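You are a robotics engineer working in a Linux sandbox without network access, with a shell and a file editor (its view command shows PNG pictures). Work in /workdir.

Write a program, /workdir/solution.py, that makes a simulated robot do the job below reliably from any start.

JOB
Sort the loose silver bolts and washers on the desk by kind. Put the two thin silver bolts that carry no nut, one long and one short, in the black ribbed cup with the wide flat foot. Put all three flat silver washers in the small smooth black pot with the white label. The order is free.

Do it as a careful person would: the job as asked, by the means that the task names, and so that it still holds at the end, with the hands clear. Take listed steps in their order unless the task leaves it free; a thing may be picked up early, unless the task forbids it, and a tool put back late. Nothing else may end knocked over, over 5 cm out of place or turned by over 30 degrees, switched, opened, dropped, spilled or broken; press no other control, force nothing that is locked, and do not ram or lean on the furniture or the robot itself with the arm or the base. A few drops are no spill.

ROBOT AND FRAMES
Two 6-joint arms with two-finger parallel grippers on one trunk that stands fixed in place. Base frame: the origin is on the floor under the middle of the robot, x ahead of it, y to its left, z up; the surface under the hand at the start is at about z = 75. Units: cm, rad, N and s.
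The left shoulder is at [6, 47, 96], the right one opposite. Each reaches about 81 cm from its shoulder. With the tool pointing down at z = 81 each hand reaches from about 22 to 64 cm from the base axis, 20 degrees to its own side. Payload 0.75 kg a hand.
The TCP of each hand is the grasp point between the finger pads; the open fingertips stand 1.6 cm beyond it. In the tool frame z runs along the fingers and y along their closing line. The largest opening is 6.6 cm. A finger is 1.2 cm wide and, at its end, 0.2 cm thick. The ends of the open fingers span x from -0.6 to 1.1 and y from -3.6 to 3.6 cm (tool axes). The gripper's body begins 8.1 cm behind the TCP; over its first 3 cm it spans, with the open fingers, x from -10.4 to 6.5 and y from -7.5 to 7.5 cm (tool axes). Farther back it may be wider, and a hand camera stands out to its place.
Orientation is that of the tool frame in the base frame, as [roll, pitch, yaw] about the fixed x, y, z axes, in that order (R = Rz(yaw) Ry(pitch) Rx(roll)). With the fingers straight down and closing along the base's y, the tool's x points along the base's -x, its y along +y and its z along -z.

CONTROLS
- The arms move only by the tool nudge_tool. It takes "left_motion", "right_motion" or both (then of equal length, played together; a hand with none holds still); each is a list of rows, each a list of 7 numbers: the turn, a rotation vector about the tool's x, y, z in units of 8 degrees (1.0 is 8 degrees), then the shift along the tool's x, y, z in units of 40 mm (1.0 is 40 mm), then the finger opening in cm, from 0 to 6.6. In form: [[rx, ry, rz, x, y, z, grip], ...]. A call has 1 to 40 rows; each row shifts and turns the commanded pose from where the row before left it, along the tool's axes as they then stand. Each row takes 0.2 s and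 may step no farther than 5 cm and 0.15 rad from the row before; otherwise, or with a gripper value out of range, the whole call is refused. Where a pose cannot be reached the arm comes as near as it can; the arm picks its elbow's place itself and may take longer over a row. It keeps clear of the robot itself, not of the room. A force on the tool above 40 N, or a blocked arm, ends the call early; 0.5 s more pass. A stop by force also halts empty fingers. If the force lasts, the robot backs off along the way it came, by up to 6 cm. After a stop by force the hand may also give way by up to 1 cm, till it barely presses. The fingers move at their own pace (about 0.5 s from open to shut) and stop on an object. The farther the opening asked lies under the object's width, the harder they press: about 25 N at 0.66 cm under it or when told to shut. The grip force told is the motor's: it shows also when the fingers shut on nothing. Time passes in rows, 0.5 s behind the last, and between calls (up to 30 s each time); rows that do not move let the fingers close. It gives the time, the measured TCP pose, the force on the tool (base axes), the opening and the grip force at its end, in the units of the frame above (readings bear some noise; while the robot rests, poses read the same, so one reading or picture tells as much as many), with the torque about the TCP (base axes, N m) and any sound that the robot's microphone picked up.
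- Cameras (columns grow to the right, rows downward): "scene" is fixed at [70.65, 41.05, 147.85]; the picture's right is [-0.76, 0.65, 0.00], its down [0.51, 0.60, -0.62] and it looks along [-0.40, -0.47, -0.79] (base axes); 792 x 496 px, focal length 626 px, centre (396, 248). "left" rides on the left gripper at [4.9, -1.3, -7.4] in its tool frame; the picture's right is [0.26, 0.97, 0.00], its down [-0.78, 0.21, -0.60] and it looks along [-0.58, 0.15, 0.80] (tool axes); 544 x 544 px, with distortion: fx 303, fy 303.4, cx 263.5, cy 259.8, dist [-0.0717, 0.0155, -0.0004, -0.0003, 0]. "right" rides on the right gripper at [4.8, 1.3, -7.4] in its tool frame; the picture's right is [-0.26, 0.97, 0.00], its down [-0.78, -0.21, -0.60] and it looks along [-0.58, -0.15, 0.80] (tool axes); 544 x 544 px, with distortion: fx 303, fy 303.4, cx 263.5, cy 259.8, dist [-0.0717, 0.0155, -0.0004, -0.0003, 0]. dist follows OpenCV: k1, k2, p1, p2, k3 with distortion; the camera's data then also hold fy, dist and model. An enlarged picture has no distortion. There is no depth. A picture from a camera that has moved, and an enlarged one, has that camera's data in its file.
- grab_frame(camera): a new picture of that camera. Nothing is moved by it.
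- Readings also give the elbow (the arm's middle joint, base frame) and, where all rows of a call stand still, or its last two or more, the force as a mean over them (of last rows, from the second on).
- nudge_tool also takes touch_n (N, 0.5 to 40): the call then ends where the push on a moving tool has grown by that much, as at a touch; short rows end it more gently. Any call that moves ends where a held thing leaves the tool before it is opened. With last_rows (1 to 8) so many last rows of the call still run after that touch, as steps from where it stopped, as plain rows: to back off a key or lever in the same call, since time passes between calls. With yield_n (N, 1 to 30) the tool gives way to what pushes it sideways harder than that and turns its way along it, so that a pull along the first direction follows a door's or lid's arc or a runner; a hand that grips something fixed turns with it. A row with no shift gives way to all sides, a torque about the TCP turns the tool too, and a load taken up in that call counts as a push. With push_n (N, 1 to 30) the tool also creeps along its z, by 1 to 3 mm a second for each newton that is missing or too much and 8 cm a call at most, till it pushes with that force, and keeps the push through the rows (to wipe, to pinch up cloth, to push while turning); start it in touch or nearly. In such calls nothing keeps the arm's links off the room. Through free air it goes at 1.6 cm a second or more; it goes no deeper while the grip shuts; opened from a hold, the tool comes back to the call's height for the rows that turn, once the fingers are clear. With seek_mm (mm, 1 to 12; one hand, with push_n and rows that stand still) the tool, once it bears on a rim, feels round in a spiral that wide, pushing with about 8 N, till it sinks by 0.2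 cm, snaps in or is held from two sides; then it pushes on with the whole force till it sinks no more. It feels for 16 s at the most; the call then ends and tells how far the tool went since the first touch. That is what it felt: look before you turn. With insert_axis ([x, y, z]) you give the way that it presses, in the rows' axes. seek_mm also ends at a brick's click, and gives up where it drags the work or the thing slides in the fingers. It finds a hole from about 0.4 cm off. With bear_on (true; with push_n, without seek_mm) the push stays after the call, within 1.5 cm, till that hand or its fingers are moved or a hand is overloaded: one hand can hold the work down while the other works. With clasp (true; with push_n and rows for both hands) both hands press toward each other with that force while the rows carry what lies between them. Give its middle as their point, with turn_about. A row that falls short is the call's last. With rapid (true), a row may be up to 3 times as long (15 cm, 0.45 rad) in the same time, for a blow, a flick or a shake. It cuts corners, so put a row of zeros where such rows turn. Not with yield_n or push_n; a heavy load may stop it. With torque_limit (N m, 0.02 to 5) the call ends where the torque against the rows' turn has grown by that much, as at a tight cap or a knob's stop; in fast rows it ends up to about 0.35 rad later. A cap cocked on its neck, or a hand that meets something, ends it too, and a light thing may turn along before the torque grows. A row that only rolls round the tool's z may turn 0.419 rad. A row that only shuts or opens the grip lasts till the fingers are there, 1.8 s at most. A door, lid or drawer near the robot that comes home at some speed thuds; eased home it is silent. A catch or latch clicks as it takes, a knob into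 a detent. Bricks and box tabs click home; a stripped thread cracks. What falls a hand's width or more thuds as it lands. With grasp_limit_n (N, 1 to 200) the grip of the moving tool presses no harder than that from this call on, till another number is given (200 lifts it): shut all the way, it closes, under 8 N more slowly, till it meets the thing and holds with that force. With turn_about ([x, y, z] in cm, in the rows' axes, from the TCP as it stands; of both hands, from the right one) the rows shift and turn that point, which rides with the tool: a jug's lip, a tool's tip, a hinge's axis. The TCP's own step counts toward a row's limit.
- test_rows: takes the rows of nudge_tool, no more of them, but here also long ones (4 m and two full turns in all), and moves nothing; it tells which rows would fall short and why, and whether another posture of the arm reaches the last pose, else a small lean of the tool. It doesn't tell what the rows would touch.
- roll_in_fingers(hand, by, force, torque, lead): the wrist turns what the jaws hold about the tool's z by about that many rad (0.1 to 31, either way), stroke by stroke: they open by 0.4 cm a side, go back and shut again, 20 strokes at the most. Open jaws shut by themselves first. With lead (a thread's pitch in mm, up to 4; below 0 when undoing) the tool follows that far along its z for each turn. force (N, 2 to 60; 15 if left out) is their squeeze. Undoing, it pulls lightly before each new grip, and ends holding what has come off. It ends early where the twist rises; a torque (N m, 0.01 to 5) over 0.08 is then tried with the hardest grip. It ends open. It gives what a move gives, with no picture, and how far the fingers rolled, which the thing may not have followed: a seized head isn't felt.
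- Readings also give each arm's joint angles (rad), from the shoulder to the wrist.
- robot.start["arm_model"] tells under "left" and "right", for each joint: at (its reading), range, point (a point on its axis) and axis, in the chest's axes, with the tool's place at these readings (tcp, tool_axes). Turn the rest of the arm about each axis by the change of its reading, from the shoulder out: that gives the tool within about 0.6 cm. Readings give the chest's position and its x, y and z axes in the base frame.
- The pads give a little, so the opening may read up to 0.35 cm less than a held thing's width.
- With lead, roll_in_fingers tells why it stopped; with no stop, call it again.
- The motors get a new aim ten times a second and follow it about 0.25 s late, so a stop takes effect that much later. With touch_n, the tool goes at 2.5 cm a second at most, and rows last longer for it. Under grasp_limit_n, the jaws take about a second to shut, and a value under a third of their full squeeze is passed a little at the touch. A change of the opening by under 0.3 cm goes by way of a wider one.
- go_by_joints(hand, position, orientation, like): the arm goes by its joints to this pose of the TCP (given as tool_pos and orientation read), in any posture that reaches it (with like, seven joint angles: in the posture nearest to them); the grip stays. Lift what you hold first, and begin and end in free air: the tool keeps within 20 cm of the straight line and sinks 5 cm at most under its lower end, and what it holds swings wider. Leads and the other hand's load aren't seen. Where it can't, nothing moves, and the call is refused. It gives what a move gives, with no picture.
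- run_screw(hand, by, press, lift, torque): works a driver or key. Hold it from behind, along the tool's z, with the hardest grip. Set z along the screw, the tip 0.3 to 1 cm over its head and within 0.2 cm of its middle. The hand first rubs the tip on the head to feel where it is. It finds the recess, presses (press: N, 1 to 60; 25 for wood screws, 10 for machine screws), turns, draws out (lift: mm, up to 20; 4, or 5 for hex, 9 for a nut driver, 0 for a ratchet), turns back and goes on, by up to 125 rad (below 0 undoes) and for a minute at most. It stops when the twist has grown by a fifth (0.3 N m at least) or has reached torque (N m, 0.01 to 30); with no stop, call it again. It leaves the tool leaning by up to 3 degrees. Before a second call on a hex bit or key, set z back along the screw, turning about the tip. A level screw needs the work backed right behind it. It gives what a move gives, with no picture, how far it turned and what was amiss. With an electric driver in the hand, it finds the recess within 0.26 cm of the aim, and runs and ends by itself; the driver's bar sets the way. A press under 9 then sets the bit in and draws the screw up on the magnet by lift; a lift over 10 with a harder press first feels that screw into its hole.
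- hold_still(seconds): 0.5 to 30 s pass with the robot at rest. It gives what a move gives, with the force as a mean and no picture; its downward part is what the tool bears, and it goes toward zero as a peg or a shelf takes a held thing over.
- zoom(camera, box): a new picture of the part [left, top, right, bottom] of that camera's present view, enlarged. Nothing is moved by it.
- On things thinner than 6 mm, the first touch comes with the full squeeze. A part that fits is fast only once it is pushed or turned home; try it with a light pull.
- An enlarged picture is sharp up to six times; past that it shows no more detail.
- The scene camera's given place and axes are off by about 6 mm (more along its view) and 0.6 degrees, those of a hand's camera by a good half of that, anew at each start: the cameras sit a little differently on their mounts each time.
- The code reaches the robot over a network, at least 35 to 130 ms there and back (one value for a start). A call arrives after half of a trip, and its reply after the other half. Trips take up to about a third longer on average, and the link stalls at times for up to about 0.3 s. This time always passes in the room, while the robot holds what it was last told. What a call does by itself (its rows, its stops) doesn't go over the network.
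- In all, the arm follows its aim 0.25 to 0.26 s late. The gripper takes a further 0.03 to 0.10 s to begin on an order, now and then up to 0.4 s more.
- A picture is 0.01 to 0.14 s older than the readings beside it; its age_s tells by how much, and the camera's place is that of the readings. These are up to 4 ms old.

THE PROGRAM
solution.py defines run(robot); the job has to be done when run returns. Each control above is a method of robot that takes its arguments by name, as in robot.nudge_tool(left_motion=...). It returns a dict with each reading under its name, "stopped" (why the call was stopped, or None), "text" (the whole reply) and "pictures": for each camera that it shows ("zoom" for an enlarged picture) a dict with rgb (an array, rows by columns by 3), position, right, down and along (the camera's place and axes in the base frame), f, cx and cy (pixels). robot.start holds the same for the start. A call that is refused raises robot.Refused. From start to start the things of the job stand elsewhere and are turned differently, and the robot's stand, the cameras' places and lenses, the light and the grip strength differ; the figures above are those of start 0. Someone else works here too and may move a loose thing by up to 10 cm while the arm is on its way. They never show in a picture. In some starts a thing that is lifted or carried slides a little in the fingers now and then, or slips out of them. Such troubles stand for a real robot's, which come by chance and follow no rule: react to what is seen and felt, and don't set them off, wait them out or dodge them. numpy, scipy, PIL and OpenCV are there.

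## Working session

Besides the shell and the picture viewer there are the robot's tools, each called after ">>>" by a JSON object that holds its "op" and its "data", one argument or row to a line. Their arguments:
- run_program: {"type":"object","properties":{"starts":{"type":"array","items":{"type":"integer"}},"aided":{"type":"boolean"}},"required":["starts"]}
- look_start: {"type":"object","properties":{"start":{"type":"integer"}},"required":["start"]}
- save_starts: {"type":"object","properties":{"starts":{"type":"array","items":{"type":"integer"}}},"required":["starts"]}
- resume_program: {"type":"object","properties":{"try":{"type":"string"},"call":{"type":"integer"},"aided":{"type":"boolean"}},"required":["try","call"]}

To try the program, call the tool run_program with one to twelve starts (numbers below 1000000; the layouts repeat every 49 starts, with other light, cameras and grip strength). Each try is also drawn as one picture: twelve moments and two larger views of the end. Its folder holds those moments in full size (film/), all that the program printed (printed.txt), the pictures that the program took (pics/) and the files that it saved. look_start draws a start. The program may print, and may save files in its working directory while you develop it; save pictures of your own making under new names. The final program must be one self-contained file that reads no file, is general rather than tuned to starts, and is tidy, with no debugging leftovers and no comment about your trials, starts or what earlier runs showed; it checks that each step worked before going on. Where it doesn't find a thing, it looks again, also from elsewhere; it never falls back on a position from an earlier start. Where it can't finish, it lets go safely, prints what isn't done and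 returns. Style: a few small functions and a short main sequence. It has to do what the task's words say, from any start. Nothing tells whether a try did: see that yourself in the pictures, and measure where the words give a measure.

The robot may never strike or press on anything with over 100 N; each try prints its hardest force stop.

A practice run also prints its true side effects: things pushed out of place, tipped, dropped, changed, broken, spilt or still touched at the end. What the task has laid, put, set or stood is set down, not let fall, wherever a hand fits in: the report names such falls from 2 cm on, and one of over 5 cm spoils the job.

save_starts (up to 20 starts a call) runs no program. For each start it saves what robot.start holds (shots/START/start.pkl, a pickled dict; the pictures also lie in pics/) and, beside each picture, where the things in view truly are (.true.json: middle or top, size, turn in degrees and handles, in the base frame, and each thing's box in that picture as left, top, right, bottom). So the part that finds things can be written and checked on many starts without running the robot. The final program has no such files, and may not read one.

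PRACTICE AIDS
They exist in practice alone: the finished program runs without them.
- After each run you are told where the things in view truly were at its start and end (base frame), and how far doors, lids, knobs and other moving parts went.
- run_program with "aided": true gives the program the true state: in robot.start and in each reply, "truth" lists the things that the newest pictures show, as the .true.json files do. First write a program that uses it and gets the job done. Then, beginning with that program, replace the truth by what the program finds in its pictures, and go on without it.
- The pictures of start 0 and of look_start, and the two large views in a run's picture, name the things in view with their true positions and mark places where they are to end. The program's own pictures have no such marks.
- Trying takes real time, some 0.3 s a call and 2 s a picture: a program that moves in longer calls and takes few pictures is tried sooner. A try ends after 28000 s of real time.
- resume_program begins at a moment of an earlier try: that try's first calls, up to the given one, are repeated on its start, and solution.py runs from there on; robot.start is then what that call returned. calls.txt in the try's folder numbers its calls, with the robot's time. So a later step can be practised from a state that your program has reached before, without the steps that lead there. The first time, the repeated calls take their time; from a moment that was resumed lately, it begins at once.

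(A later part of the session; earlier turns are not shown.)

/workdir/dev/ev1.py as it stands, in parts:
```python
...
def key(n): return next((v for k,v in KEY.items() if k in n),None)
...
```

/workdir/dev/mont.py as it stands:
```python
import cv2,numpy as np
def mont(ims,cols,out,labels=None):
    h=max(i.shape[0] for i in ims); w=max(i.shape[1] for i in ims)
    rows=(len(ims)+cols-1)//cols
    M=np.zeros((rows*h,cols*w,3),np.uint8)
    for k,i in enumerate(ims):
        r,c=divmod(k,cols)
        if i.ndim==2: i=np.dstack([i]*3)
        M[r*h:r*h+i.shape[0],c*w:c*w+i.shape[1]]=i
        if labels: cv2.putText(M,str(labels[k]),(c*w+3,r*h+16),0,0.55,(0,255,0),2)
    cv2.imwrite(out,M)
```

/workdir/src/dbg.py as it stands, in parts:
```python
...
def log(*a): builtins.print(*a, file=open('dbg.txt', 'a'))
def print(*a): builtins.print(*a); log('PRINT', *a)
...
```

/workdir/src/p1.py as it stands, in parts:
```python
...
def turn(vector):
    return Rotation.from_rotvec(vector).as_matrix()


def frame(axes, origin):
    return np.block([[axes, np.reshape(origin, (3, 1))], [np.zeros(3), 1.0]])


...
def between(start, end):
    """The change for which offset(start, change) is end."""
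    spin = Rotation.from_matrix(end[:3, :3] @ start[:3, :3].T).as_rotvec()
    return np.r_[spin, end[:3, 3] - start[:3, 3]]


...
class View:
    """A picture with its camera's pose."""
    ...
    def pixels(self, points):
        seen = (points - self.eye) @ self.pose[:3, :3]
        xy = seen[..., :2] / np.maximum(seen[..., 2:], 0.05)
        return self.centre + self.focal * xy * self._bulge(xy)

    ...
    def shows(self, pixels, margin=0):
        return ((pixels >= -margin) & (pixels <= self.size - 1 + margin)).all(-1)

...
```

View /workdir/dev/a.png

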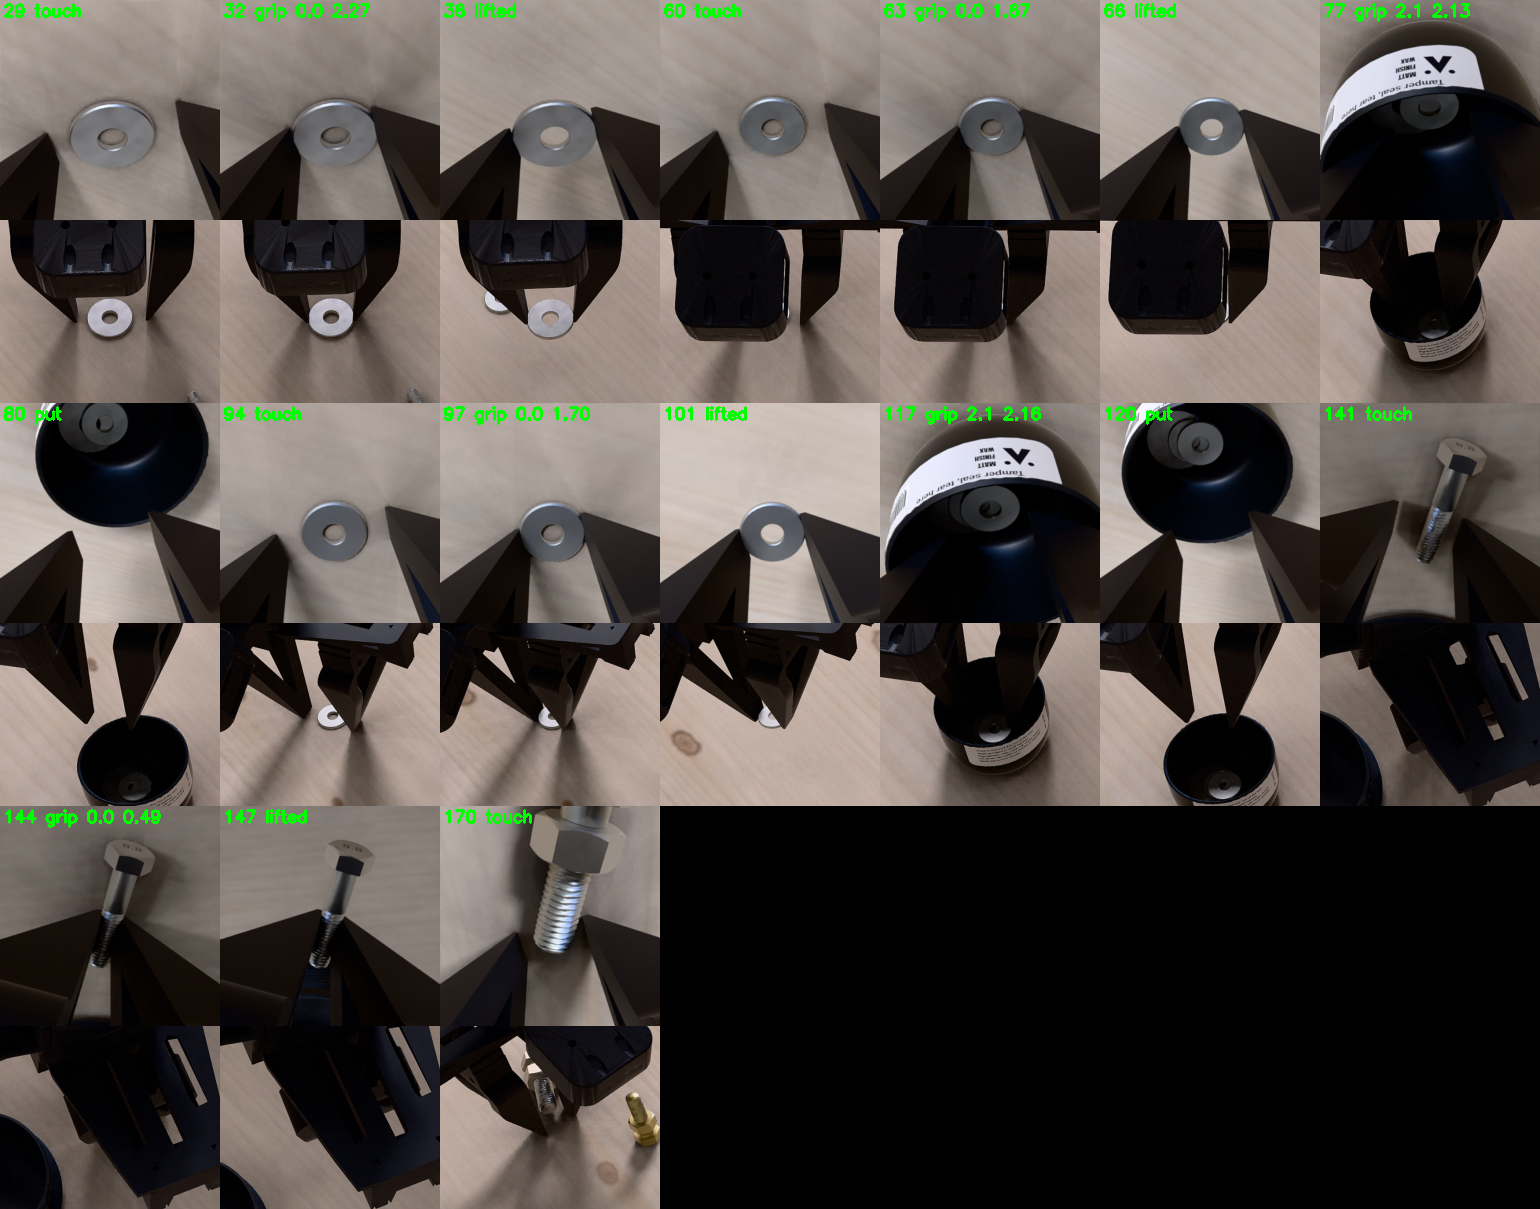

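```bash
cd /workdir; cat > dev/ev6.py <<'E'
from ev1 import *
L=pickle.load(open(f'runs/{sys.argv[1]}/log.pkl','rb'))
last={}
for e in L:
    for i,t in enumerate(e['truth'] or []):
        if sys.argv[2] in t['name']:
            s=(tuple(t['centre']),t['yaw'],t['tilt'])
            if s!=last.get(t['name']): print(e['n'],e.get('tag'),t['name'],s)
            last[t['name']]=s
E
python3 dev/ev6.py 006_start0 pot;python3 dev/ev6.py 006_start0 eight; sed -n '/^  72 /,/^  83 /p' runs/006_start0/dbg.txt | cut -c1-170;  sed -n '/^  10[0-9] /,/^  123 /p' runs/006_start0/dbg.txt | cut -c1-170; sed -n '/^  14[4-9] /,/^  153 /p' runs/006_start0/dbg.txt | cut -c1-170; grep CPU runs/006_start0/dbg.txt; sed -n 38,43p runs/006_start0/calls.txt | cut -c1-400
```

```text
2 None small black pot ((54.8, -7.6, 76.7), -94.0, 0)
45 look small black pot ((54.5, -7.4, 76.7), -94.0, 0)
77 spy grip 2.1 2.13 small black pot ((54.6, -7.4, 76.7), -94.0, 0)
78 spy grip 2.1 2.13 small black pot ((54.5, -7.4, 76.7), -94.0, 0)
80 spy put small black pot ((53.9, -7.1, 76.7), -98.0, 0)
117 spy grip 2.1 2.16 small black pot ((53.9, -7.1, 76.7), -99.0, 0)
120 spy put small black pot ((53.8, -7.2, 76.7), -100.0, 0)
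2 None eight-millimetre washer ((45.1, 1.3, 75.1), 113.0, 0)
32 spy grip 0.0 2.27 eight-millimetre washer ((45.1, 1.5, 75.1), 113.0, 0)
36 spy lifted eight-millimetre washer ((44.9, 1.2, 79.5), 114.0, 0)
40 look eight-millimetre washer ((52.0, -9.7, 79.6), 101.0, 5)
45 look eight-millimetre washer ((54.8, -8.0, 75.5), -76.0, 180)
80 spy put eight-millimetre washer ((54.4, -7.9, 75.5), -75.0, 180)
117 spy grip 2.1 2.16 eight-millimetre washer ((54.4, -7.9, 75.5), -76.0, 180)
120 spy put eight-millimetre washer ((54.4, -8.0, 75.5), -77.0, 180)
  72 r goal [53.56 -7.94 78.8 ] lean 16 err [-0.09 -0.01  0.33] [ 0.2  0.1 -0.1] trim [-0.    0.06  0.06] lead -11 F [-12.2, -11.5, 4.0] w 1.67
  73 r goal [53.56 -7.94 78.8 ] lean 16 err [-0.08  0.01  0.07] [ 0.2  0.1 -0.1] trim [ 0.07  0.07 -0.2 ] lead -11 F [-15.4, -13.8, 3.8] w 1.67
  74 r goal [53.56 -7.94 77.2 ] lean 16 err [0.03 0.16 0.24] [ 0.4 -0.1 -0.2] trim [ 0.07  0.07 -0.2 ] lead -11 F [-4.4, -5.1, 5.0] w 1.67
  75 r goal [53.56 -7.94 77.2 ] lean 16 err [ 0.04  0.08 -0.09] [ 0.2 -0.1  0.1] trim [ 0.04 -0.06 -0.4 ] lead -11 F [-3.8, -4.7, 4.7] w 1.67
 GRIP 76 2.15 w 2.13 f 0.1 tip [53.6  -7.82 77.  ]
  79 r goal [53.56 -7.94 82.5 ] lean 16 err [-0.35 -0.12 -0.6 ] [-0.3  0.2  0.2] trim [ 0.04 -0.06 -0.4 ] lead 28 F [4.9, 4.4, -7.1] w 2.13
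PUT small washer [43.44 -4.59 75.  ] 0 0.84
  82 r goal [ 47.  -22.7  82.5] lean 0 err [ 0.08  0.39 -0.21] [ 0.4 -0.3  0.3] trim [ 0.04 -0.06 -0.4 ] lead 24 F [17.9, 9.9, -6.4] w 3.05
 LOOK 83 right q 0.82 A 377 0.82 0.82 bias [ 2.02  2.8  -1.53] [-1.25 -0.85  0.33] tip [ 46.72 -22.02  82.39]
 SIGHT small washer [ 47.04 -22.64  75.  ] 0 0.87 moved [0.04 0.06 0.  ]
  84 r goal [ 47.04 -22.64  76.5 ] lean 0 err [0.2  0.37 0.13] [ 0.3 -0.3  0.2] trim [ 0.04 -0.06 -0.4 ] lead -11 F [0.8, 0.1, 5.4] w 3.05
  85 r goal [ 47.04 -22.64  76.5 ] lean 0 err [ 0.07  0.1  -0.05] [-0.  -0.1  0.2] trim [-0.11 -0.36 -0.5 ] lead -4 F [5.1, 3.8, 4.3] w 3.05
 LOOK 86 right q 0.78 A 185 0.78 bias [ 1.84  2.72 -2.09] [-1.24 -0.83  0.29] tip [ 47.11 -22.53  76.39]
 SIGHT small washer [ 47.07 -22.63  75.  ] 0 0.87 moved [0.04 0.01 0.  ]
  87 r goal [ 47.07 -22.63  75.53] lean 0 err [ 0.05  0.11 -0.01] [-0.  -0.2  0.2] trim [-0.11 -0.36 -0.5 ] lead -11 F [1.4, 1.8, 4.7] w 3.05
  88 r goal [ 47.07 -22.63  75.53] lean 0 err [ 0.03  0.09 -0.05] [-0.  -0.2  0.2] trim [-0.16 -0.44 -0.5 ] lead -7 F [2.6, 3.3, 3.1] w 3.05
  89 r goal [ 47.07 -22.63  75.53] lean 0 err [ 0.03 -0.02 -0.08] [-0.1 -0.   0. ] trim [-0.19 -0.52 -0.46] lead -3 F [1.2, 1.5, 0.9] w 3.05
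  90 r goal [ 47.07 -22.63  75.15] lean 0 err [ 0.01 -0.03  0.11] [ 0.1 -0.3 -0.1] trim [-0.19 -0.52 -0.46] lead -11 F [4.6, 2.7, 5.9] w 3.05
  91 r goal [ 47.07 -22.63  75.  ] lean 0 err [ 0.   -0.05  0.23] [ 0.3 -0.1 -0.1] trim [-0.19 -0.52 -0.46] lead -11 F [-5.4, -3.1, 8.9] w 3.05
  92 r goal [ 47.07 -22.63  74.85] lean 0 err [ 0.   -0.05  0.38] [ 0.3 -0.1 -0.1] trim [-0.19 -0.52 -0.46] lead -11 F [-4.8, -3.3, 9.3] w 3.05
  93 r goal [ 47.07 -22.63  74.7 ] lean 0 err [ 0.   -0.05  0.53] [ 0.3 -0.1 -0.1] trim [-0.19 -0.52 -0.46] lead -11 F [-5.9, -3.1, 12.4] w 3.05
 GRIP 96 0 w 1.7 f 11.9 tip [ 47.4  -23.17  75.24]
  99 r goal [ 47.07 -22.63  79.7 ] lean 0 err [-0.46 -0.58 -0.76] [-0.3  1.2 -0.3] trim [-0.19 -0.52 -0.46] lead 24 F [-0.5, -1.6, -9.1] w 1.67
  100 r goal [ 47.07 -22.63  79.7 ] lean 0 err [-0.08 -0.1  -0.08] [ 0.   0.3 -0.2] trim [ 0.19 -0.05  0.14] lead 24 F [-0.9, -1.0, -9.4] w 1.67
PICKED small washer [ 47.  -22.7  75. ] 0 0.82
  103 r goal [ 50.82 -10.17  79.7 ] lean 18 err [-0.05 -0.06  0.18] [-0.3 -0.  -0.1] trim [ 0.19 -0.05  0.14] lead -11 F [-15.5, -13.3, 3.5] w 1.67
 LOOK 104 right q 0.83 A 222 0.83 0.82 bias [ 1.28  2.81 -1.6 ] [-0.91 -1.09  0.17] tip [ 51.11 -10.5   79.79]
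 SIGHT pot [52.91 -7.5  75.  ] 0 0.47 moved [-1.01  0.14  0.  ]
  105 r goal [52.91 -7.5  79.7 ] lean 16 err [ 0.19 -0.13  0.24] [-0.1 -0.3 -0.3] trim [ 0.19 -0.05  0.14] lead -11 F [-21.2, -19.0, 1.6] w 1.67
  106 r goal [52.91 -7.5  79.7 ] lean 16 err [0.1  0.01 0.15] [ 0.  -0.2 -0.1] trim [ 0.04  0.06 -0.05] lead -11 F [-19.6, -16.9, 1.6] w 1.67
 LOOK 107 right q 0.81 A 205 0.81 bias [ 1.34  3.01 -0.99] [-0.93 -1.07  0.23] tip [52.97 -7.49 79.91]
 SIGHT pot [52.91 -7.5  75.  ] 0 0.68 moved [0. 0. 0.]
  108 r goal [52.91 -7.5  78.8 ] lean 16 err [0.02 0.12 0.24] [-0.2 -0.2  0. ] trim [ 0.04  0.06 -0.05] lead -11 F [-10.4, -10.5, 4.6] w 1.67
  109 r goal [52.91 -7.5  78.8 ] lean 16 err [0.01 0.12 0.21] [-0.2 -0.2  0. ] trim [ 0.02 -0.04 -0.24] lead -9 F [-9.9, -7.8, 4.2] w 1.67
  110 r goal [52.91 -7.5  78.8 ] lean 16 err [-0.04  0.24 -0.11] [ 0.5 -0.   0. ] trim [ 0.02 -0.13 -0.41] lead -7 F [7.3, 7.9, 3.3] w 1.67
  111 r goal [52.91 -7.5  78.8 ] lean 16 err [-0.12  0.04 -0.34] [0.2 0.1 0.1] trim [ 0.05 -0.33 -0.32] lead -2 F [10.9, 11.3, -0.2] w 1.67
  112 r goal [52.91 -7.5  78.8 ] lean 16 err [-0.17 -0.15 -0.16] [-0.4  0.7  0. ] trim [ 0.14 -0.36 -0.05] lead 2 F [-15.5, -12.8, -1.6] w 1.67
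  113 r goal [52.91 -7.5  78.8 ] lean 16 err [ 0.1  -0.11 -0.01] [-0.4 -0.2  0.1] trim [ 0.28 -0.24  0.08] lead 10 F [3.9, 3.6, -1.9] w 1.67
  114 r goal [52.91 -7.5  77.2 ] lean 16 err [0.36 0.12 0.69] [ 0.3 -0.8  0.1] trim [ 0.28 -0.24  0.08] lead -11 F [0.0, 0.9, 4.7] w 1.67
  115 r goal [52.91 -7.5  77.2 ] lean 16 err [ 0.14 -0.06  0.18] [-0.  -0.4  0.1] trim [-0.01 -0.34 -0.48] lead -11 F [5.2, 3.2, 5.5] w 1.67
 GRIP 116 2.15 w 2.16 f 0.1 tip [53.01 -7.61 77.17]
  119 r goal [52.91 -7.5  82.5 ] lean 16 err [-0.36 -0.34 -0.93] [-0.7  0.7  0.1] trim [-0.01 -0.34 -0.48] lead 28 F [-1.2, -0.7, -7.8] w 2.16
PUT small washer [ 47.  -22.7  75. ] 0 0.82
  122 r goal [ 16.07 -21.07 102.23] lean 3 err [-0.04 -0.24 -0.04] [ 0.1 -1.1 -0. ] trim [-0.01 -0.34 -0.48] lead 14 F [7.0, 13.5, 3.8] w 2.16
  123 l goal [47.3  20.18 82.5 ] lean 0 err [-0.29  0.14 -0.5 ] [ 0.4  0.1 -0.4] trim [0. 0. 0.] lead -11 F [-15.6, 8.9, 1.2] w 1.81
 LOOK 124 left q 0.75 A 224 0.74 0.75 bias [ 2.66  1.91 -1.51] [-0.6   0.32  0.2 ] tip [46.32 20.65 82.2 ]
 SIGHT short bolt [47.94 20.04 75.  ] -23 0.72 moved [ 0.82 -0.22  0.  ]
  125 l goal [48.12 19.95 76.5 ] lean 0 err [-0.29  0.17 -0.51] [ 0.6  0.8 -0.8] trim [0. 0. 0.] lead -11 F [-14.5, 7.4, 5.0] w 1.81
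  126 l goal [48.12 19.95 76.5 ] lean 0 err [-0.01 -0.01 -0.47] [0.2 0.1 0. ] trim [ 0.23 -0.14  0.41] lead 14 F [7.0, -5.3, -5.5] w 1.81
  127 l goal [48.12 19.95 76.5 ] lean 0 err [ 0.18 -0.12  0.2 ] [-0.2 -0.5  0.3] trim [ 0.24 -0.13  0.78] lead 24 F [16.9, -11.5, -8.1] w 1.81
 LOOK 128 left q 0.68 A 128 0.68 bias [ 2.54  2.11 -1.27] [-0.68  0.28  0.06] tip [48.14 19.78 76.56]
 SIGHT short bolt [47.86 20.05 75.  ] -20 0.70 moved [-0.08  0.01  0.  ]
  129 l goal [48.04 19.96 75.53] lean 0 err [ 0.38 -0.23  0.83] [-0.6 -0.7 -0.1] trim [ 0.24 -0.13  0.78] lead -5 F [-3.5, 0.7, 3.9] w 1.81
  130 l goal [48.04 19.96 75.53] lean 0 err [ 0.1  -0.04 -0.03] [-0.1  0.   0.2] trim [-0.06  0.05  0.12] lead -11 F [-0.2, 0.0, 5.7] w 1.81
  131 l goal [48.04 19.96 75.53] lean 0 err [-0.01  0.13 -0.27] [0.2 0.  0.2] trim [-0.14  0.08  0.14] lead -3 F [6.5, -4.3, 1.9] w 1.81
  132 l goal [48.04 19.96 75.53] lean 0 err [-0.13  0.15 -0.29] [0.3 0.2 0.4] trim [-0.14 -0.02  0.36] lead 6 F [3.4, -0.8, -4.0] w 1.81
  133 l goal [48.04 19.96 75.53] lean 0 err [-0.18  0.08 -0.25] [ 0.   0.4 -0.1] trim [-0.03 -0.15  0.59] lead 13 F [-0.2, 0.2, -6.6] w 1.81
  134 l goal [48.04 19.96 75.53] lean 0 err [-0.17  0.07 -0.2 ] [ 0.   0.4 -0.1] trim [ 0.11 -0.21  0.78] lead 20 F [1.8, -0.1, -8.7] w 1.81
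  135 l goal [48.04 19.96 75.53] lean 0 err [-0.07  0.06 -0.06] [0.2 0.  0.1] trim [ 0.24 -0.27  0.94] lead 24 F [3.2, -2.1, -8.6] w 1.81
  136 l goal [48.04 19.96 75.53] lean 0 err [-0.03 -0.03  0.04] [ 0.1 -0.2  0.1] trim [ 0.29 -0.32  0.99] lead 24 F [-0.2, 1.2, -8.7] w 1.81
  137 l goal [48.04 19.96 75.15] lean 0 err [ 0.1  -0.19  0.42] [-0.3 -0.5  0.1] trim [ 0.29 -0.32  0.99] lead 2 F [-8.5, 6.5, -0.8] w 1.81
  138 l goal [48.04 19.96 75.  ] lean 0 err [ 0.28 -0.3   0.57] [-0.5 -0.9  0.1] trim [ 0.29 -0.32  0.99] lead -6 F [1.8, -0.6, 3.5] w 1.81
  139 l goal [48.04 19.96 74.85] lean 0 err [ 0.19 -0.24  0.59] [-0.4 -0.6  0.1] trim [ 0.29 -0.32  0.99] lead -11 F [-12.1, 7.6, 4.7] w 1.81
  140 l goal [48.04 19.96 74.7 ] lean 0 err [ 0.17 -0.23  0.67] [-0.4 -0.7  0.1] trim [ 0.29 -0.32  0.99] lead -11 F [-8.2, 5.1, 4.3] w 1.81
 GRIP 143 0 w 0.49 f 13.4 tip [48.25 19.7  75.28]
  146 l goal [48.04 19.96 79.7 ] lean 0 err [-0.1  -0.17  0.17] [-0.  -0.3 -0.1] trim [ 0.29 -0.32  0.99] lead 24 F [-0.1, -0.2, -9.4] w 0.49
PICKED short bolt [47.12 20.26 75.  ] -25 0.82
  149 l goal [51.52 20.54 79.7 ] lean 0 err [-0.21 -0.34  0.52] [-0.1 -0.5  0.1] trim [ 0.29 -0.32  0.99] lead -11 F [-17.9, 9.9, 2.0] w 0.49
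  150 l goal [51.52 20.54 79.7 ] lean 0 err [ 0.1  -0.18  0.12] [ 0.  -0.2 -0.4] trim [ 0.46 -0.05  0.57] lead -11 F [-18.4, 10.4, 1.3] w 0.49
 LOOK 151 left q 0.77 A 167 0.77 bias [ 2.52  2.09 -1.39] [-0.67  0.2   0.1 ] tip [51.55 20.31 79.89]
PRINT the cup is not where it was seen
  152 l goal [51.55 20.31 82.5 ] lean 0 err [ 0.06 -0.04 -0.47] [ 0.1  0.6 -0.2] trim [ 0.46 -0.05  0.57] lead 26 F [0.5, -0.4, -8.4] w 0.49
  153 l goal [ 16.33  20.2  102.1 ] lean 3 err [0.39 0.02 0.03] [ 0.  -0.9 -0.2] trim [ 0.46 -0.05  0.57] lead 14 F [3.7, -5.2, -5.2] w 0.49
  154 r goal [ 58.13 -32.91  82.5 ] lean 0 err [-0.39 -0.07 -0.49] [ 0.5  0.5 -0.1] trim [-0.01 -0.34 -0.48] lead -11 F [-24.2, -6.9, 1.0] w 1.86
 LOOK 155 right q 0.82 A 334 0.82 0.82 bias [ 3.26  2.4  -0.93] [-1.24 -0.95  0.26] tip [ 57.41 -32.92  82.04]
 SIGHT short bolt [ 58.78 -30.21  75.  ] 125 0.46 moved [0.61 2.9  0.  ]
  156 r goal [ 58.74 -30.01  76.5 ] lean 0 err [0.18 0.28 0.02] [ 0.7 -0.4 -0.1] trim [-0.01 -0.34 -0.48] lead -11 F [11.9, 5.0, 8.3] w 1.84
  157 r goal [ 58.74 -30.01  76.5 ] lean 0 err [ 0.11  0.18 -0.01] [ 0.2 -0.2  0.2] trim [-0.16 -0.56 -0.5 ] lead -5 F [-2.6, 0.1, 3.7] w 1.84
 LOOK 158 right q 0.79 A 148 0.79 bias [ 3.02  2.8  -1.16] [-1.19 -0.92  0.19] tip [ 58.86 -29.82  76.44]
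 SIGHT short bolt [ 58.97 -29.27  75.  ] 98 0.46 moved [0.2  0.93 0.  ]
  159 r goal [ 58.94 -29.08  75.53] lean 0 err [-0.25 -0.4  -0.3 ] [-0.2  0.3  0. ] trim [-0.16 -0.56 -0.5 ] lead -11 F [-10.8, -4.8, 6.0] w 1.86
  160 r goal [ 58.94 -29.08  75.53] lean 0 err [-0.13 -0.27 -0.29] [-0.4  0.7 -0. ] trim [ 0.04 -0.24 -0.25] lead -11 F [-26.6, -12.7, 4.4] w 1.84
  161 r goal [ 58.94 -29.08  75.53] lean 0 err [-0.03  0.12 -0.25] [ 0.1  0.2 -0.1] trim [ 0.14 -0.02 -0.02] lead 9 F [6.9, 2.5, -2.2] w 1.86
  162 r goal [ 58.94 -29.08  75.53] lean 0 err [ 0.07  0.17 -0.14] [ 0.2  0.  -0.1] trim [ 0.17 -0.12  0.18] lead 28 F [19.5, 7.0, -7.4] w 1.86
  163 r goal [ 58.94 -29.08  75.53] lean 0 err [0.11 0.12 0.15] [ 0.2 -0.2 -0.1] trim [ 0.11 -0.26  0.29] lead 28 F [28.1, 11.3, -8.1] w 1.86
  164 r goal [ 58.94 -29.08  75.53] lean 0 err [-0.11  0.    0.06] [ 0.1 -0.  -0. ] trim [ 0.02 -0.35  0.18] lead 28 F [30.0, 11.7, -6.7] w 1.86
  165 r goal [ 58.94 -29.08  75.53] lean 0 err [-0.07 -0.07 -0.01] [-0.2 -0.1  0.2] trim [ 0.11 -0.36  0.13] lead 12 F [23.4, 8.9, -3.2] w 1.86
  166 r goal [ 58.94 -29.08  75.15] lean 0 err [-0.06 -0.08  0.36] [-0.2 -0.1  0.3] trim [ 0.11 -0.36  0.13] lead -6 F [-6.3, -2.1, 2.2] w 1.86
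  167 r goal [ 58.94 -29.08  75.  ] lean 0 err [ 0.09 -0.02  0.48] [ 0.  -0.6  0.2] trim [ 0.11 -0.36  0.13] lead -11 F [2.1, 0.5, 4.8] w 1.86
  168 r goal [ 58.94 -29.08  74.85] lean 0 err [ 0.06 -0.01  0.44] [ 0.  -0.5  0.2] trim [ 0.11 -0.36  0.13] lead -11 F [-1.4, -1.0, 5.5] w 1.86
  169 r goal [ 58.94 -29.08  74.7 ] lean 0 err [ 0.05 -0.01  0.54] [ 0.  -0.5  0.2] trim [ 0.11 -0.36  0.13] lead -11 F [-8.4, -2.6, 7.6] w 1.86
STOP time_s: 226.4
left_tool_pos: [17.57, 19.9, 103.97]
left_orientation: [3.14, 0.019, 2.637]
left_wrist_force: [-2.3, 2.7, -3.1]
left_mean force: [2.85, -5.86, -0.84]
left_wrist_torque: [-0.17, -0.19, 0.01]
left_grip_width: 0.49
left_grip_force: 13.2
left_joint angles: [1.176, -0.22, 0.0, 1.878, -0.012, 1.468, 0.672]
left_elbow: [5.71, 47.72, 126.62]
right_tool_pos: [59.95, -27.69, 76.63]
right_orientation: [-3.096, -0.063, -1.4]
right_wrist_force: [4.8, 1.4, 0.4]
right_mean force: [-14.15, -5.77, 8.21]
right_wrist_torque: [0.02, -0.22, 0.03]
right_grip_width: 0.0
right_grip_force: 19.9
right_joi
PRINT the right arm stopped: stopped in row 4 (right hand): the held thing left the tool; the commanded pose is now the measured one
  173 r goal [ 58.91 -29.05  82.5 ] lean 0 err [-0.09 -0.04 -0.47] [-0.4  0.5 -0.3] trim [0. 0. 0.] lead 28 F [1.3, 0.1, -9.3] w 0.0
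  174 r goal [ 15.81 -20.92 102.19] lean 4 err [-0.   -0.14 -0.29] [-0.9 -1.1  0.1] trim [0. 0. 0.] lead 14 F [2.8, 5.2, -5.8] w 0.0
CPU 51.197182942
  100 r goal [ 47.07 -22.63  79.7 ] lean 0 err [-0.08 -0.1  -0.08] [ 0.   0.3 -0.2] trim [ 0.19 -0.05  0.14] lead 24 F [-0.9, -1.0, -9.4] w 1.67
PICKED small washer [ 47.  -22.7  75. ] 0 0.82
  103 r goal [ 50.82 -10.17  79.7 ] lean 18 err [-0.05 -0.06  0.18] [-0.3 -0.  -0.1] trim [ 0.19 -0.05  0.14] lead -11 F [-15.5, -13.3, 3.5] w 1.67
 LOOK 104 right q 0.83 A 222 0.83 0.82 bias [ 1.28  2.81 -1.6 ] [-0.91 -1.09  0.17] tip [ 51.11 -10.5   79.79]
 SIGHT pot [52.91 -7.5  75.  ] 0 0.47 moved [-1.01  0.14  0.  ]
  105 r goal [52.91 -7.5  79.7 ] lean 16 err [ 0.19 -0.13  0.24] [-0.1 -0.3 -0.3] trim [ 0.19 -0.05  0.14] lead -11 F [-21.2, -19.0, 1.6] w 1.67
  106 r goal [52.91 -7.5  79.7 ] lean 16 err [0.1  0.01 0.15] [ 0.  -0.2 -0.1] trim [ 0.04  0.06 -0.05] lead -11 F [-19.6, -16.9, 1.6] w 1.67
 LOOK 107 right q 0.81 A 205 0.81 bias [ 1.34  3.01 -0.99] [-0.93 -1.07  0.23] tip [52.97 -7.49 79.91]
 SIGHT pot [52.91 -7.5  75.  ] 0 0.68 moved [0. 0. 0.]
  108 r goal [52.91 -7.5  78.8 ] lean 16 err [0.02 0.12 0.24] [-0.2 -0.2  0. ] trim [ 0.04  0.06 -0.05] lead -11 F [-10.4, -10.5, 4.6] w 1.67
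  109 r goal [52.91 -7.5  78.8 ] lean 16 err [0.01 0.12 0.21] [-0.2 -0.2  0. ] trim [ 0.02 -0.04 -0.24] lead -9 F [-9.9, -7.8, 4.2] w 1.67
  110 r goal [52.91 -7.5  78.8 ] lean 16 err [-0.04  0.24 -0.11] [ 0.5 -0.   0. ] trim [ 0.02 -0.13 -0.41] lead -7 F [7.3, 7.9, 3.3] w 1.67
  111 r goal [52.91 -7.5  78.8 ] lean 16 err [-0.12  0.04 -0.34] [0.2 0.1 0.1] trim [ 0.05 -0.33 -0.32] lead -2 F [10.9, 11.3, -0.2] w 1.67
  112 r goal [52.91 -7.5  78.8 ] lean 16 err [-0.17 -0.15 -0.16] [-0.4  0.7  0. ] trim [ 0.14 -0.36 -0.05] lead 2 F [-15.5, -12.8, -1.6] w 1.67
  113 r goal [52.91 -7.5  78.8 ] lean 16 err [ 0.1  -0.11 -0.01] [-0.4 -0.2  0.1] trim [ 0.28 -0.24  0.08] lead 10 F [3.9, 3.6, -1.9] w 1.67
  114 r goal [52.91 -7.5  77.2 ] lean 16 err [0.36 0.12 0.69] [ 0.3 -0.8  0.1] trim [ 0.28 -0.24  0.08] lead -11 F [0.0, 0.9, 4.7] w 1.67
  115 r goal [52.91 -7.5  77.2 ] lean 16 err [ 0.14 -0.06  0.18] [-0.  -0.4  0.1] trim [-0.01 -0.34 -0.48] lead -11 F [5.2, 3.2, 5.5] w 1.67
 GRIP 116 2.15 w 2.16 f 0.1 tip [53.01 -7.61 77.17]
  119 r goal [52.91 -7.5  82.5 ] lean 16 err [-0.36 -0.34 -0.93] [-0.7  0.7  0.1] trim [-0.01 -0.34 -0.48] lead 28 F [-1.2, -0.7, -7.8] w 2.16
PUT small washer [ 47.  -22.7  75. ] 0 0.82
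  122 r goal [ 16.07 -21.07 102.23] lean 3 err [-0.04 -0.24 -0.04] [ 0.1 -1.1 -0. ] trim [-0.01 -0.34 -0.48] lead 14 F [7.0, 13.5, 3.8] w 2.16
  123 l goal [47.3  20.18 82.5 ] lean 0 err [-0.29  0.14 -0.5 ] [ 0.4  0.1 -0.4] trim [0. 0. 0.] lead -11 F [-15.6, 8.9, 1.2] w 1.81
  146 l goal [48.04 19.96 79.7 ] lean 0 err [-0.1  -0.17  0.17] [-0.  -0.3 -0.1] trim [ 0.29 -0.32  0.99] lead 24 F [-0.1, -0.2, -9.4] w 0.49
PICKED short bolt [47.12 20.26 75.  ] -25 0.82
  149 l goal [51.52 20.54 79.7 ] lean 0 err [-0.21 -0.34  0.52] [-0.1 -0.5  0.1] trim [ 0.29 -0.32  0.99] lead -11 F [-17.9, 9.9, 2.0] w 0.49
  150 l goal [51.52 20.54 79.7 ] lean 0 err [ 0.1  -0.18  0.12] [ 0.  -0.2 -0.4] trim [ 0.46 -0.05  0.57] lead -11 F [-18.4, 10.4, 1.3] w 0.49
 LOOK 151 left q 0.77 A 167 0.77 bias [ 2.52  2.09 -1.39] [-0.67  0.2   0.1 ] tip [51.55 20.31 79.89]
PRINT the cup is not where it was seen
  152 l goal [51.55 20.31 82.5 ] lean 0 err [ 0.06 -0.04 -0.47] [ 0.1  0.6 -0.2] trim [ 0.46 -0.05  0.57] lead 26 F [0.5, -0.4, -8.4] w 0.49
  153 l goal [ 16.33  20.2  102.1 ] lean 3 err [0.39 0.02 0.03] [ 0.  -0.9 -0.2] trim [ 0.46 -0.05  0.57] lead 14 F [3.7, -5.2, -5.2] w 0.49
CPU 51.197182942
38 67.3 s nudge_tool
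39 68.3 s nudge_tool
40 68.5 s grab_frame
41 70.7 s nudge_tool
42 71.9 s nudge_tool
43 77.3 s nudge_tool
```

```bash
cd /workdir; cat > dev/fk.py <<'E'
from ev1 import *
S=pickle.load(open('shots/0/start.pkl','rb'))
print(S['arm_model']['left'])
for run in sorted(glob.glob('runs/00[34]*'))[:5]:
    S=pickle.load(open(f'shots/{run.split("start")[1]}/start.pkl','rb'))
    L=pickle.load(open(f'{run}/log.pkl','rb')); E=[]
    for e in L:
        if 'r' not in e: continue
        m=S['arm_model'][e['cam']]; q=np.array(e['r'][e['cam']+'_joint angles'])
        P=frame(np.array(S['chest axes']).T,S['chest position'])
        for a,p,d in zip(m['axis'],m['point'],q-m['at']):
            R=turn(np.array(a)/max(np.linalg.norm(a),1e-9)*d); P=P@frame(R,p-R@p)
        P=P@frame(Rotation.from_matrix(np.array(m['tool_axes']).T).as_matrix(),m['tcp'])
        E.append(between(P,frame(e['R'],e['p'])))
    E=np.array(E)*[1e3,1e3,1e3,1,1,1]; print(run,np.abs(E).max(0))
E
python3 dev/fk.py
```

```text
{'at': [0.77109, 0.3817, 0.0, 1.34355, 0.00035, 1.42855, 0.77056], 'range': [[-3.05433, 3.05433], [-1.81514, 1.22173], [0.0, 0.0], [0.03491, 3.10669], [-3.05433, 3.05433], [-1.8326, 2.19911], [-3.05433, 3.05433]], 'point': [[6.0, 47.0, -4.8], [6.0, 47.0, 0.0], [6.0, 47.0, 0.0], [17.98, 35.36, 25.62], [32.15, 21.59, 22.54], [39.24, 14.7, 21.0], [39.14, 14.79, 10.53]], 'axis': [[0.0, 0.0, -1.0], [0.6969, 0.7172, 0.0], [0.0, 0.0, 0.0], [0.6969, 0.7172, 0.0], [-0.7086, 0.6886, 0.154], [0.6968, 0.7172, -0.0003], [0.0091, -0.0084, 0.9999]], 'slides': [False, False, False, False, False, False, False], 'tcp': [39.06, 14.87, 1.03], 'tool_axes': [[-1.0, -0.0003, 0.0083], [-0.0003, 1.0, 0.0084], [-0.0083, 0.0084, -0.9999]]}
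runs/003_start1 [1.84 1.75 1.4  0.05 0.05 0.07]
runs/003_start2 [1.54 1.86 2.02 0.07 0.05 0.05]
runs/003_start9 [1.68 1.23 2.67 0.05 0.05 0.06]
runs/004_start0 [1.94 2.48 3.07 0.06 0.08 0.07]
runs/004_start12 [1.69 2.13 3.41 0.08 0.1  0.08]
```

```bash
cd /workdir; cat > dev/cov.py <<'E'
from ev1 import *
import json
ims=[]
for s in range(20):
    S=pickle.load(open(f'shots/{s}/start.pkl','rb')); T={}
    for c in('scene','left','right'):
        d=json.load(open(f'shots/{s}/pics/000_{c}.true.json'))
        for t in (d if isinstance(d,list) else d['things']):
            if key(t['name']): T[tuple(t['centre'])]=key(t['name'])
    v=View(S['pictures']['scene'])
    x,y=np.mgrid[12:76:.3,-45:45:.3]; P=np.dstack([x,y,x*0+75])
    im=cv2.remap(v.rgb[...,::-1].astype(np.uint8),v.pixels(P).astype(np.float32),None,1)
    line=[]
    for p,k in sorted(T.items(),key=lambda a:a[1][-3:]):
        cv2.circle(im,(int((p[1]+45)/.3),int((p[0]-12)/.3)),8,(0,0,255) if 'bolt' in k else (255,0,0) if 'washer' in k else (0,255,255))
        if 'post' in k: continue
        l=[np.degrees(np.arcsin(np.clip((np.hypot(p[0]-6,p[1]-sy)-56.5)/21.6,0,1))) for sy in(47,-47)]
        line.append('%s %d/%d%s'%(''.join(w[0] for w in k.split()),*l,'' if v.shows(v.pixels(np.array(p)),-10) else ' OUT'))
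    print(s,', '.join(line)); ims.append(im)
mont(ims,5,'dev/a.png',list(range(20)))
E
python3 dev/cov.py
```

```text
0 c 1/90, lw 9/15, sw 20/2, sw 90/0, lb 0/90, sb 0/32, p 50/16
1 c 12/55, lw 0/0, sw 18/0, sw 90/0, lb 0/62, sb 0/25, p 90/26
2 c 11/28, lw 0/0, sw 0/0, sw 26/0, lb 0/33, sb 0/1, p 62/0
3 c 1/52, lw 0/12, sw 0/0, sw 34/0, lb 0/34, sb 0/22, p 42/40
4 c 10/90, lw 0/3, sw 15/0, sw 46/0, lb 0/90, sb 0/12, p 73/0
5 c 19/49, lw 4/0, sw 13/0, sw 51/0, lb 0/90, sb 0/33, p 50/1
6 c 4/90, lw 0/0, sw 16/0, sw 57/0, lb 0/50, sb 0/0, p 64/15
7 c 16/22, lw 0/0, sw 37/0, sw 90/0, lb 0/43, sb 0/23, p 67/0
8 c 10/90, lw 0/6, sw 8/0, sw 90/0, lb 0/90, sb 0/30, p 18/34
9 c 0/66, lw 0/0, sw 32/0, sw 59/0, lb 0/21, sb 0/0, p 53/32
10 c 11/27, lw 0/9, sw 0/0, sw 27/0, lb 0/33, sb 0/13, p 32/56
11 c 23/31, lw 1/0, sw 14/0, sw 90/0, lb 0/56, sb 0/13, p 90/14
12 c 22/90, lw 0/6, sw 16/0, sw 51/0, lb 0/42, sb 0/11, p 10/23
13 c 0/68, lw 16/0, sw 18/0, sw 90/0, lb 0/36, sb 0/0, p 46/4
14 c 51/20, lw 0/0, sw 17/0, sw 90/0, lb 0/90, sb 0/14, p 90/2
15 c 0/50, lw 0/0, sw 26/0, sw 54/0, lb 0/90, sb 0/24, p 35/19
16 c 29/50, lw 0/0, sw 12/0, sw 54/0, lb 0/62, sb 0/2, p 50/14
17 c 0/28, lw 1/0, sw 34/0, sw 90/0, lb 0/23, sb 0/0, p 25/10
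18 c 28/20, lw 0/0, sw 19/0, sw 56/0, lb 0/44, sb 0/1, p 68/0
19 c 0/48, lw 4/0, sw 14/0, sw 90/0, lb 0/46, sb 0/0, p 33/0
```

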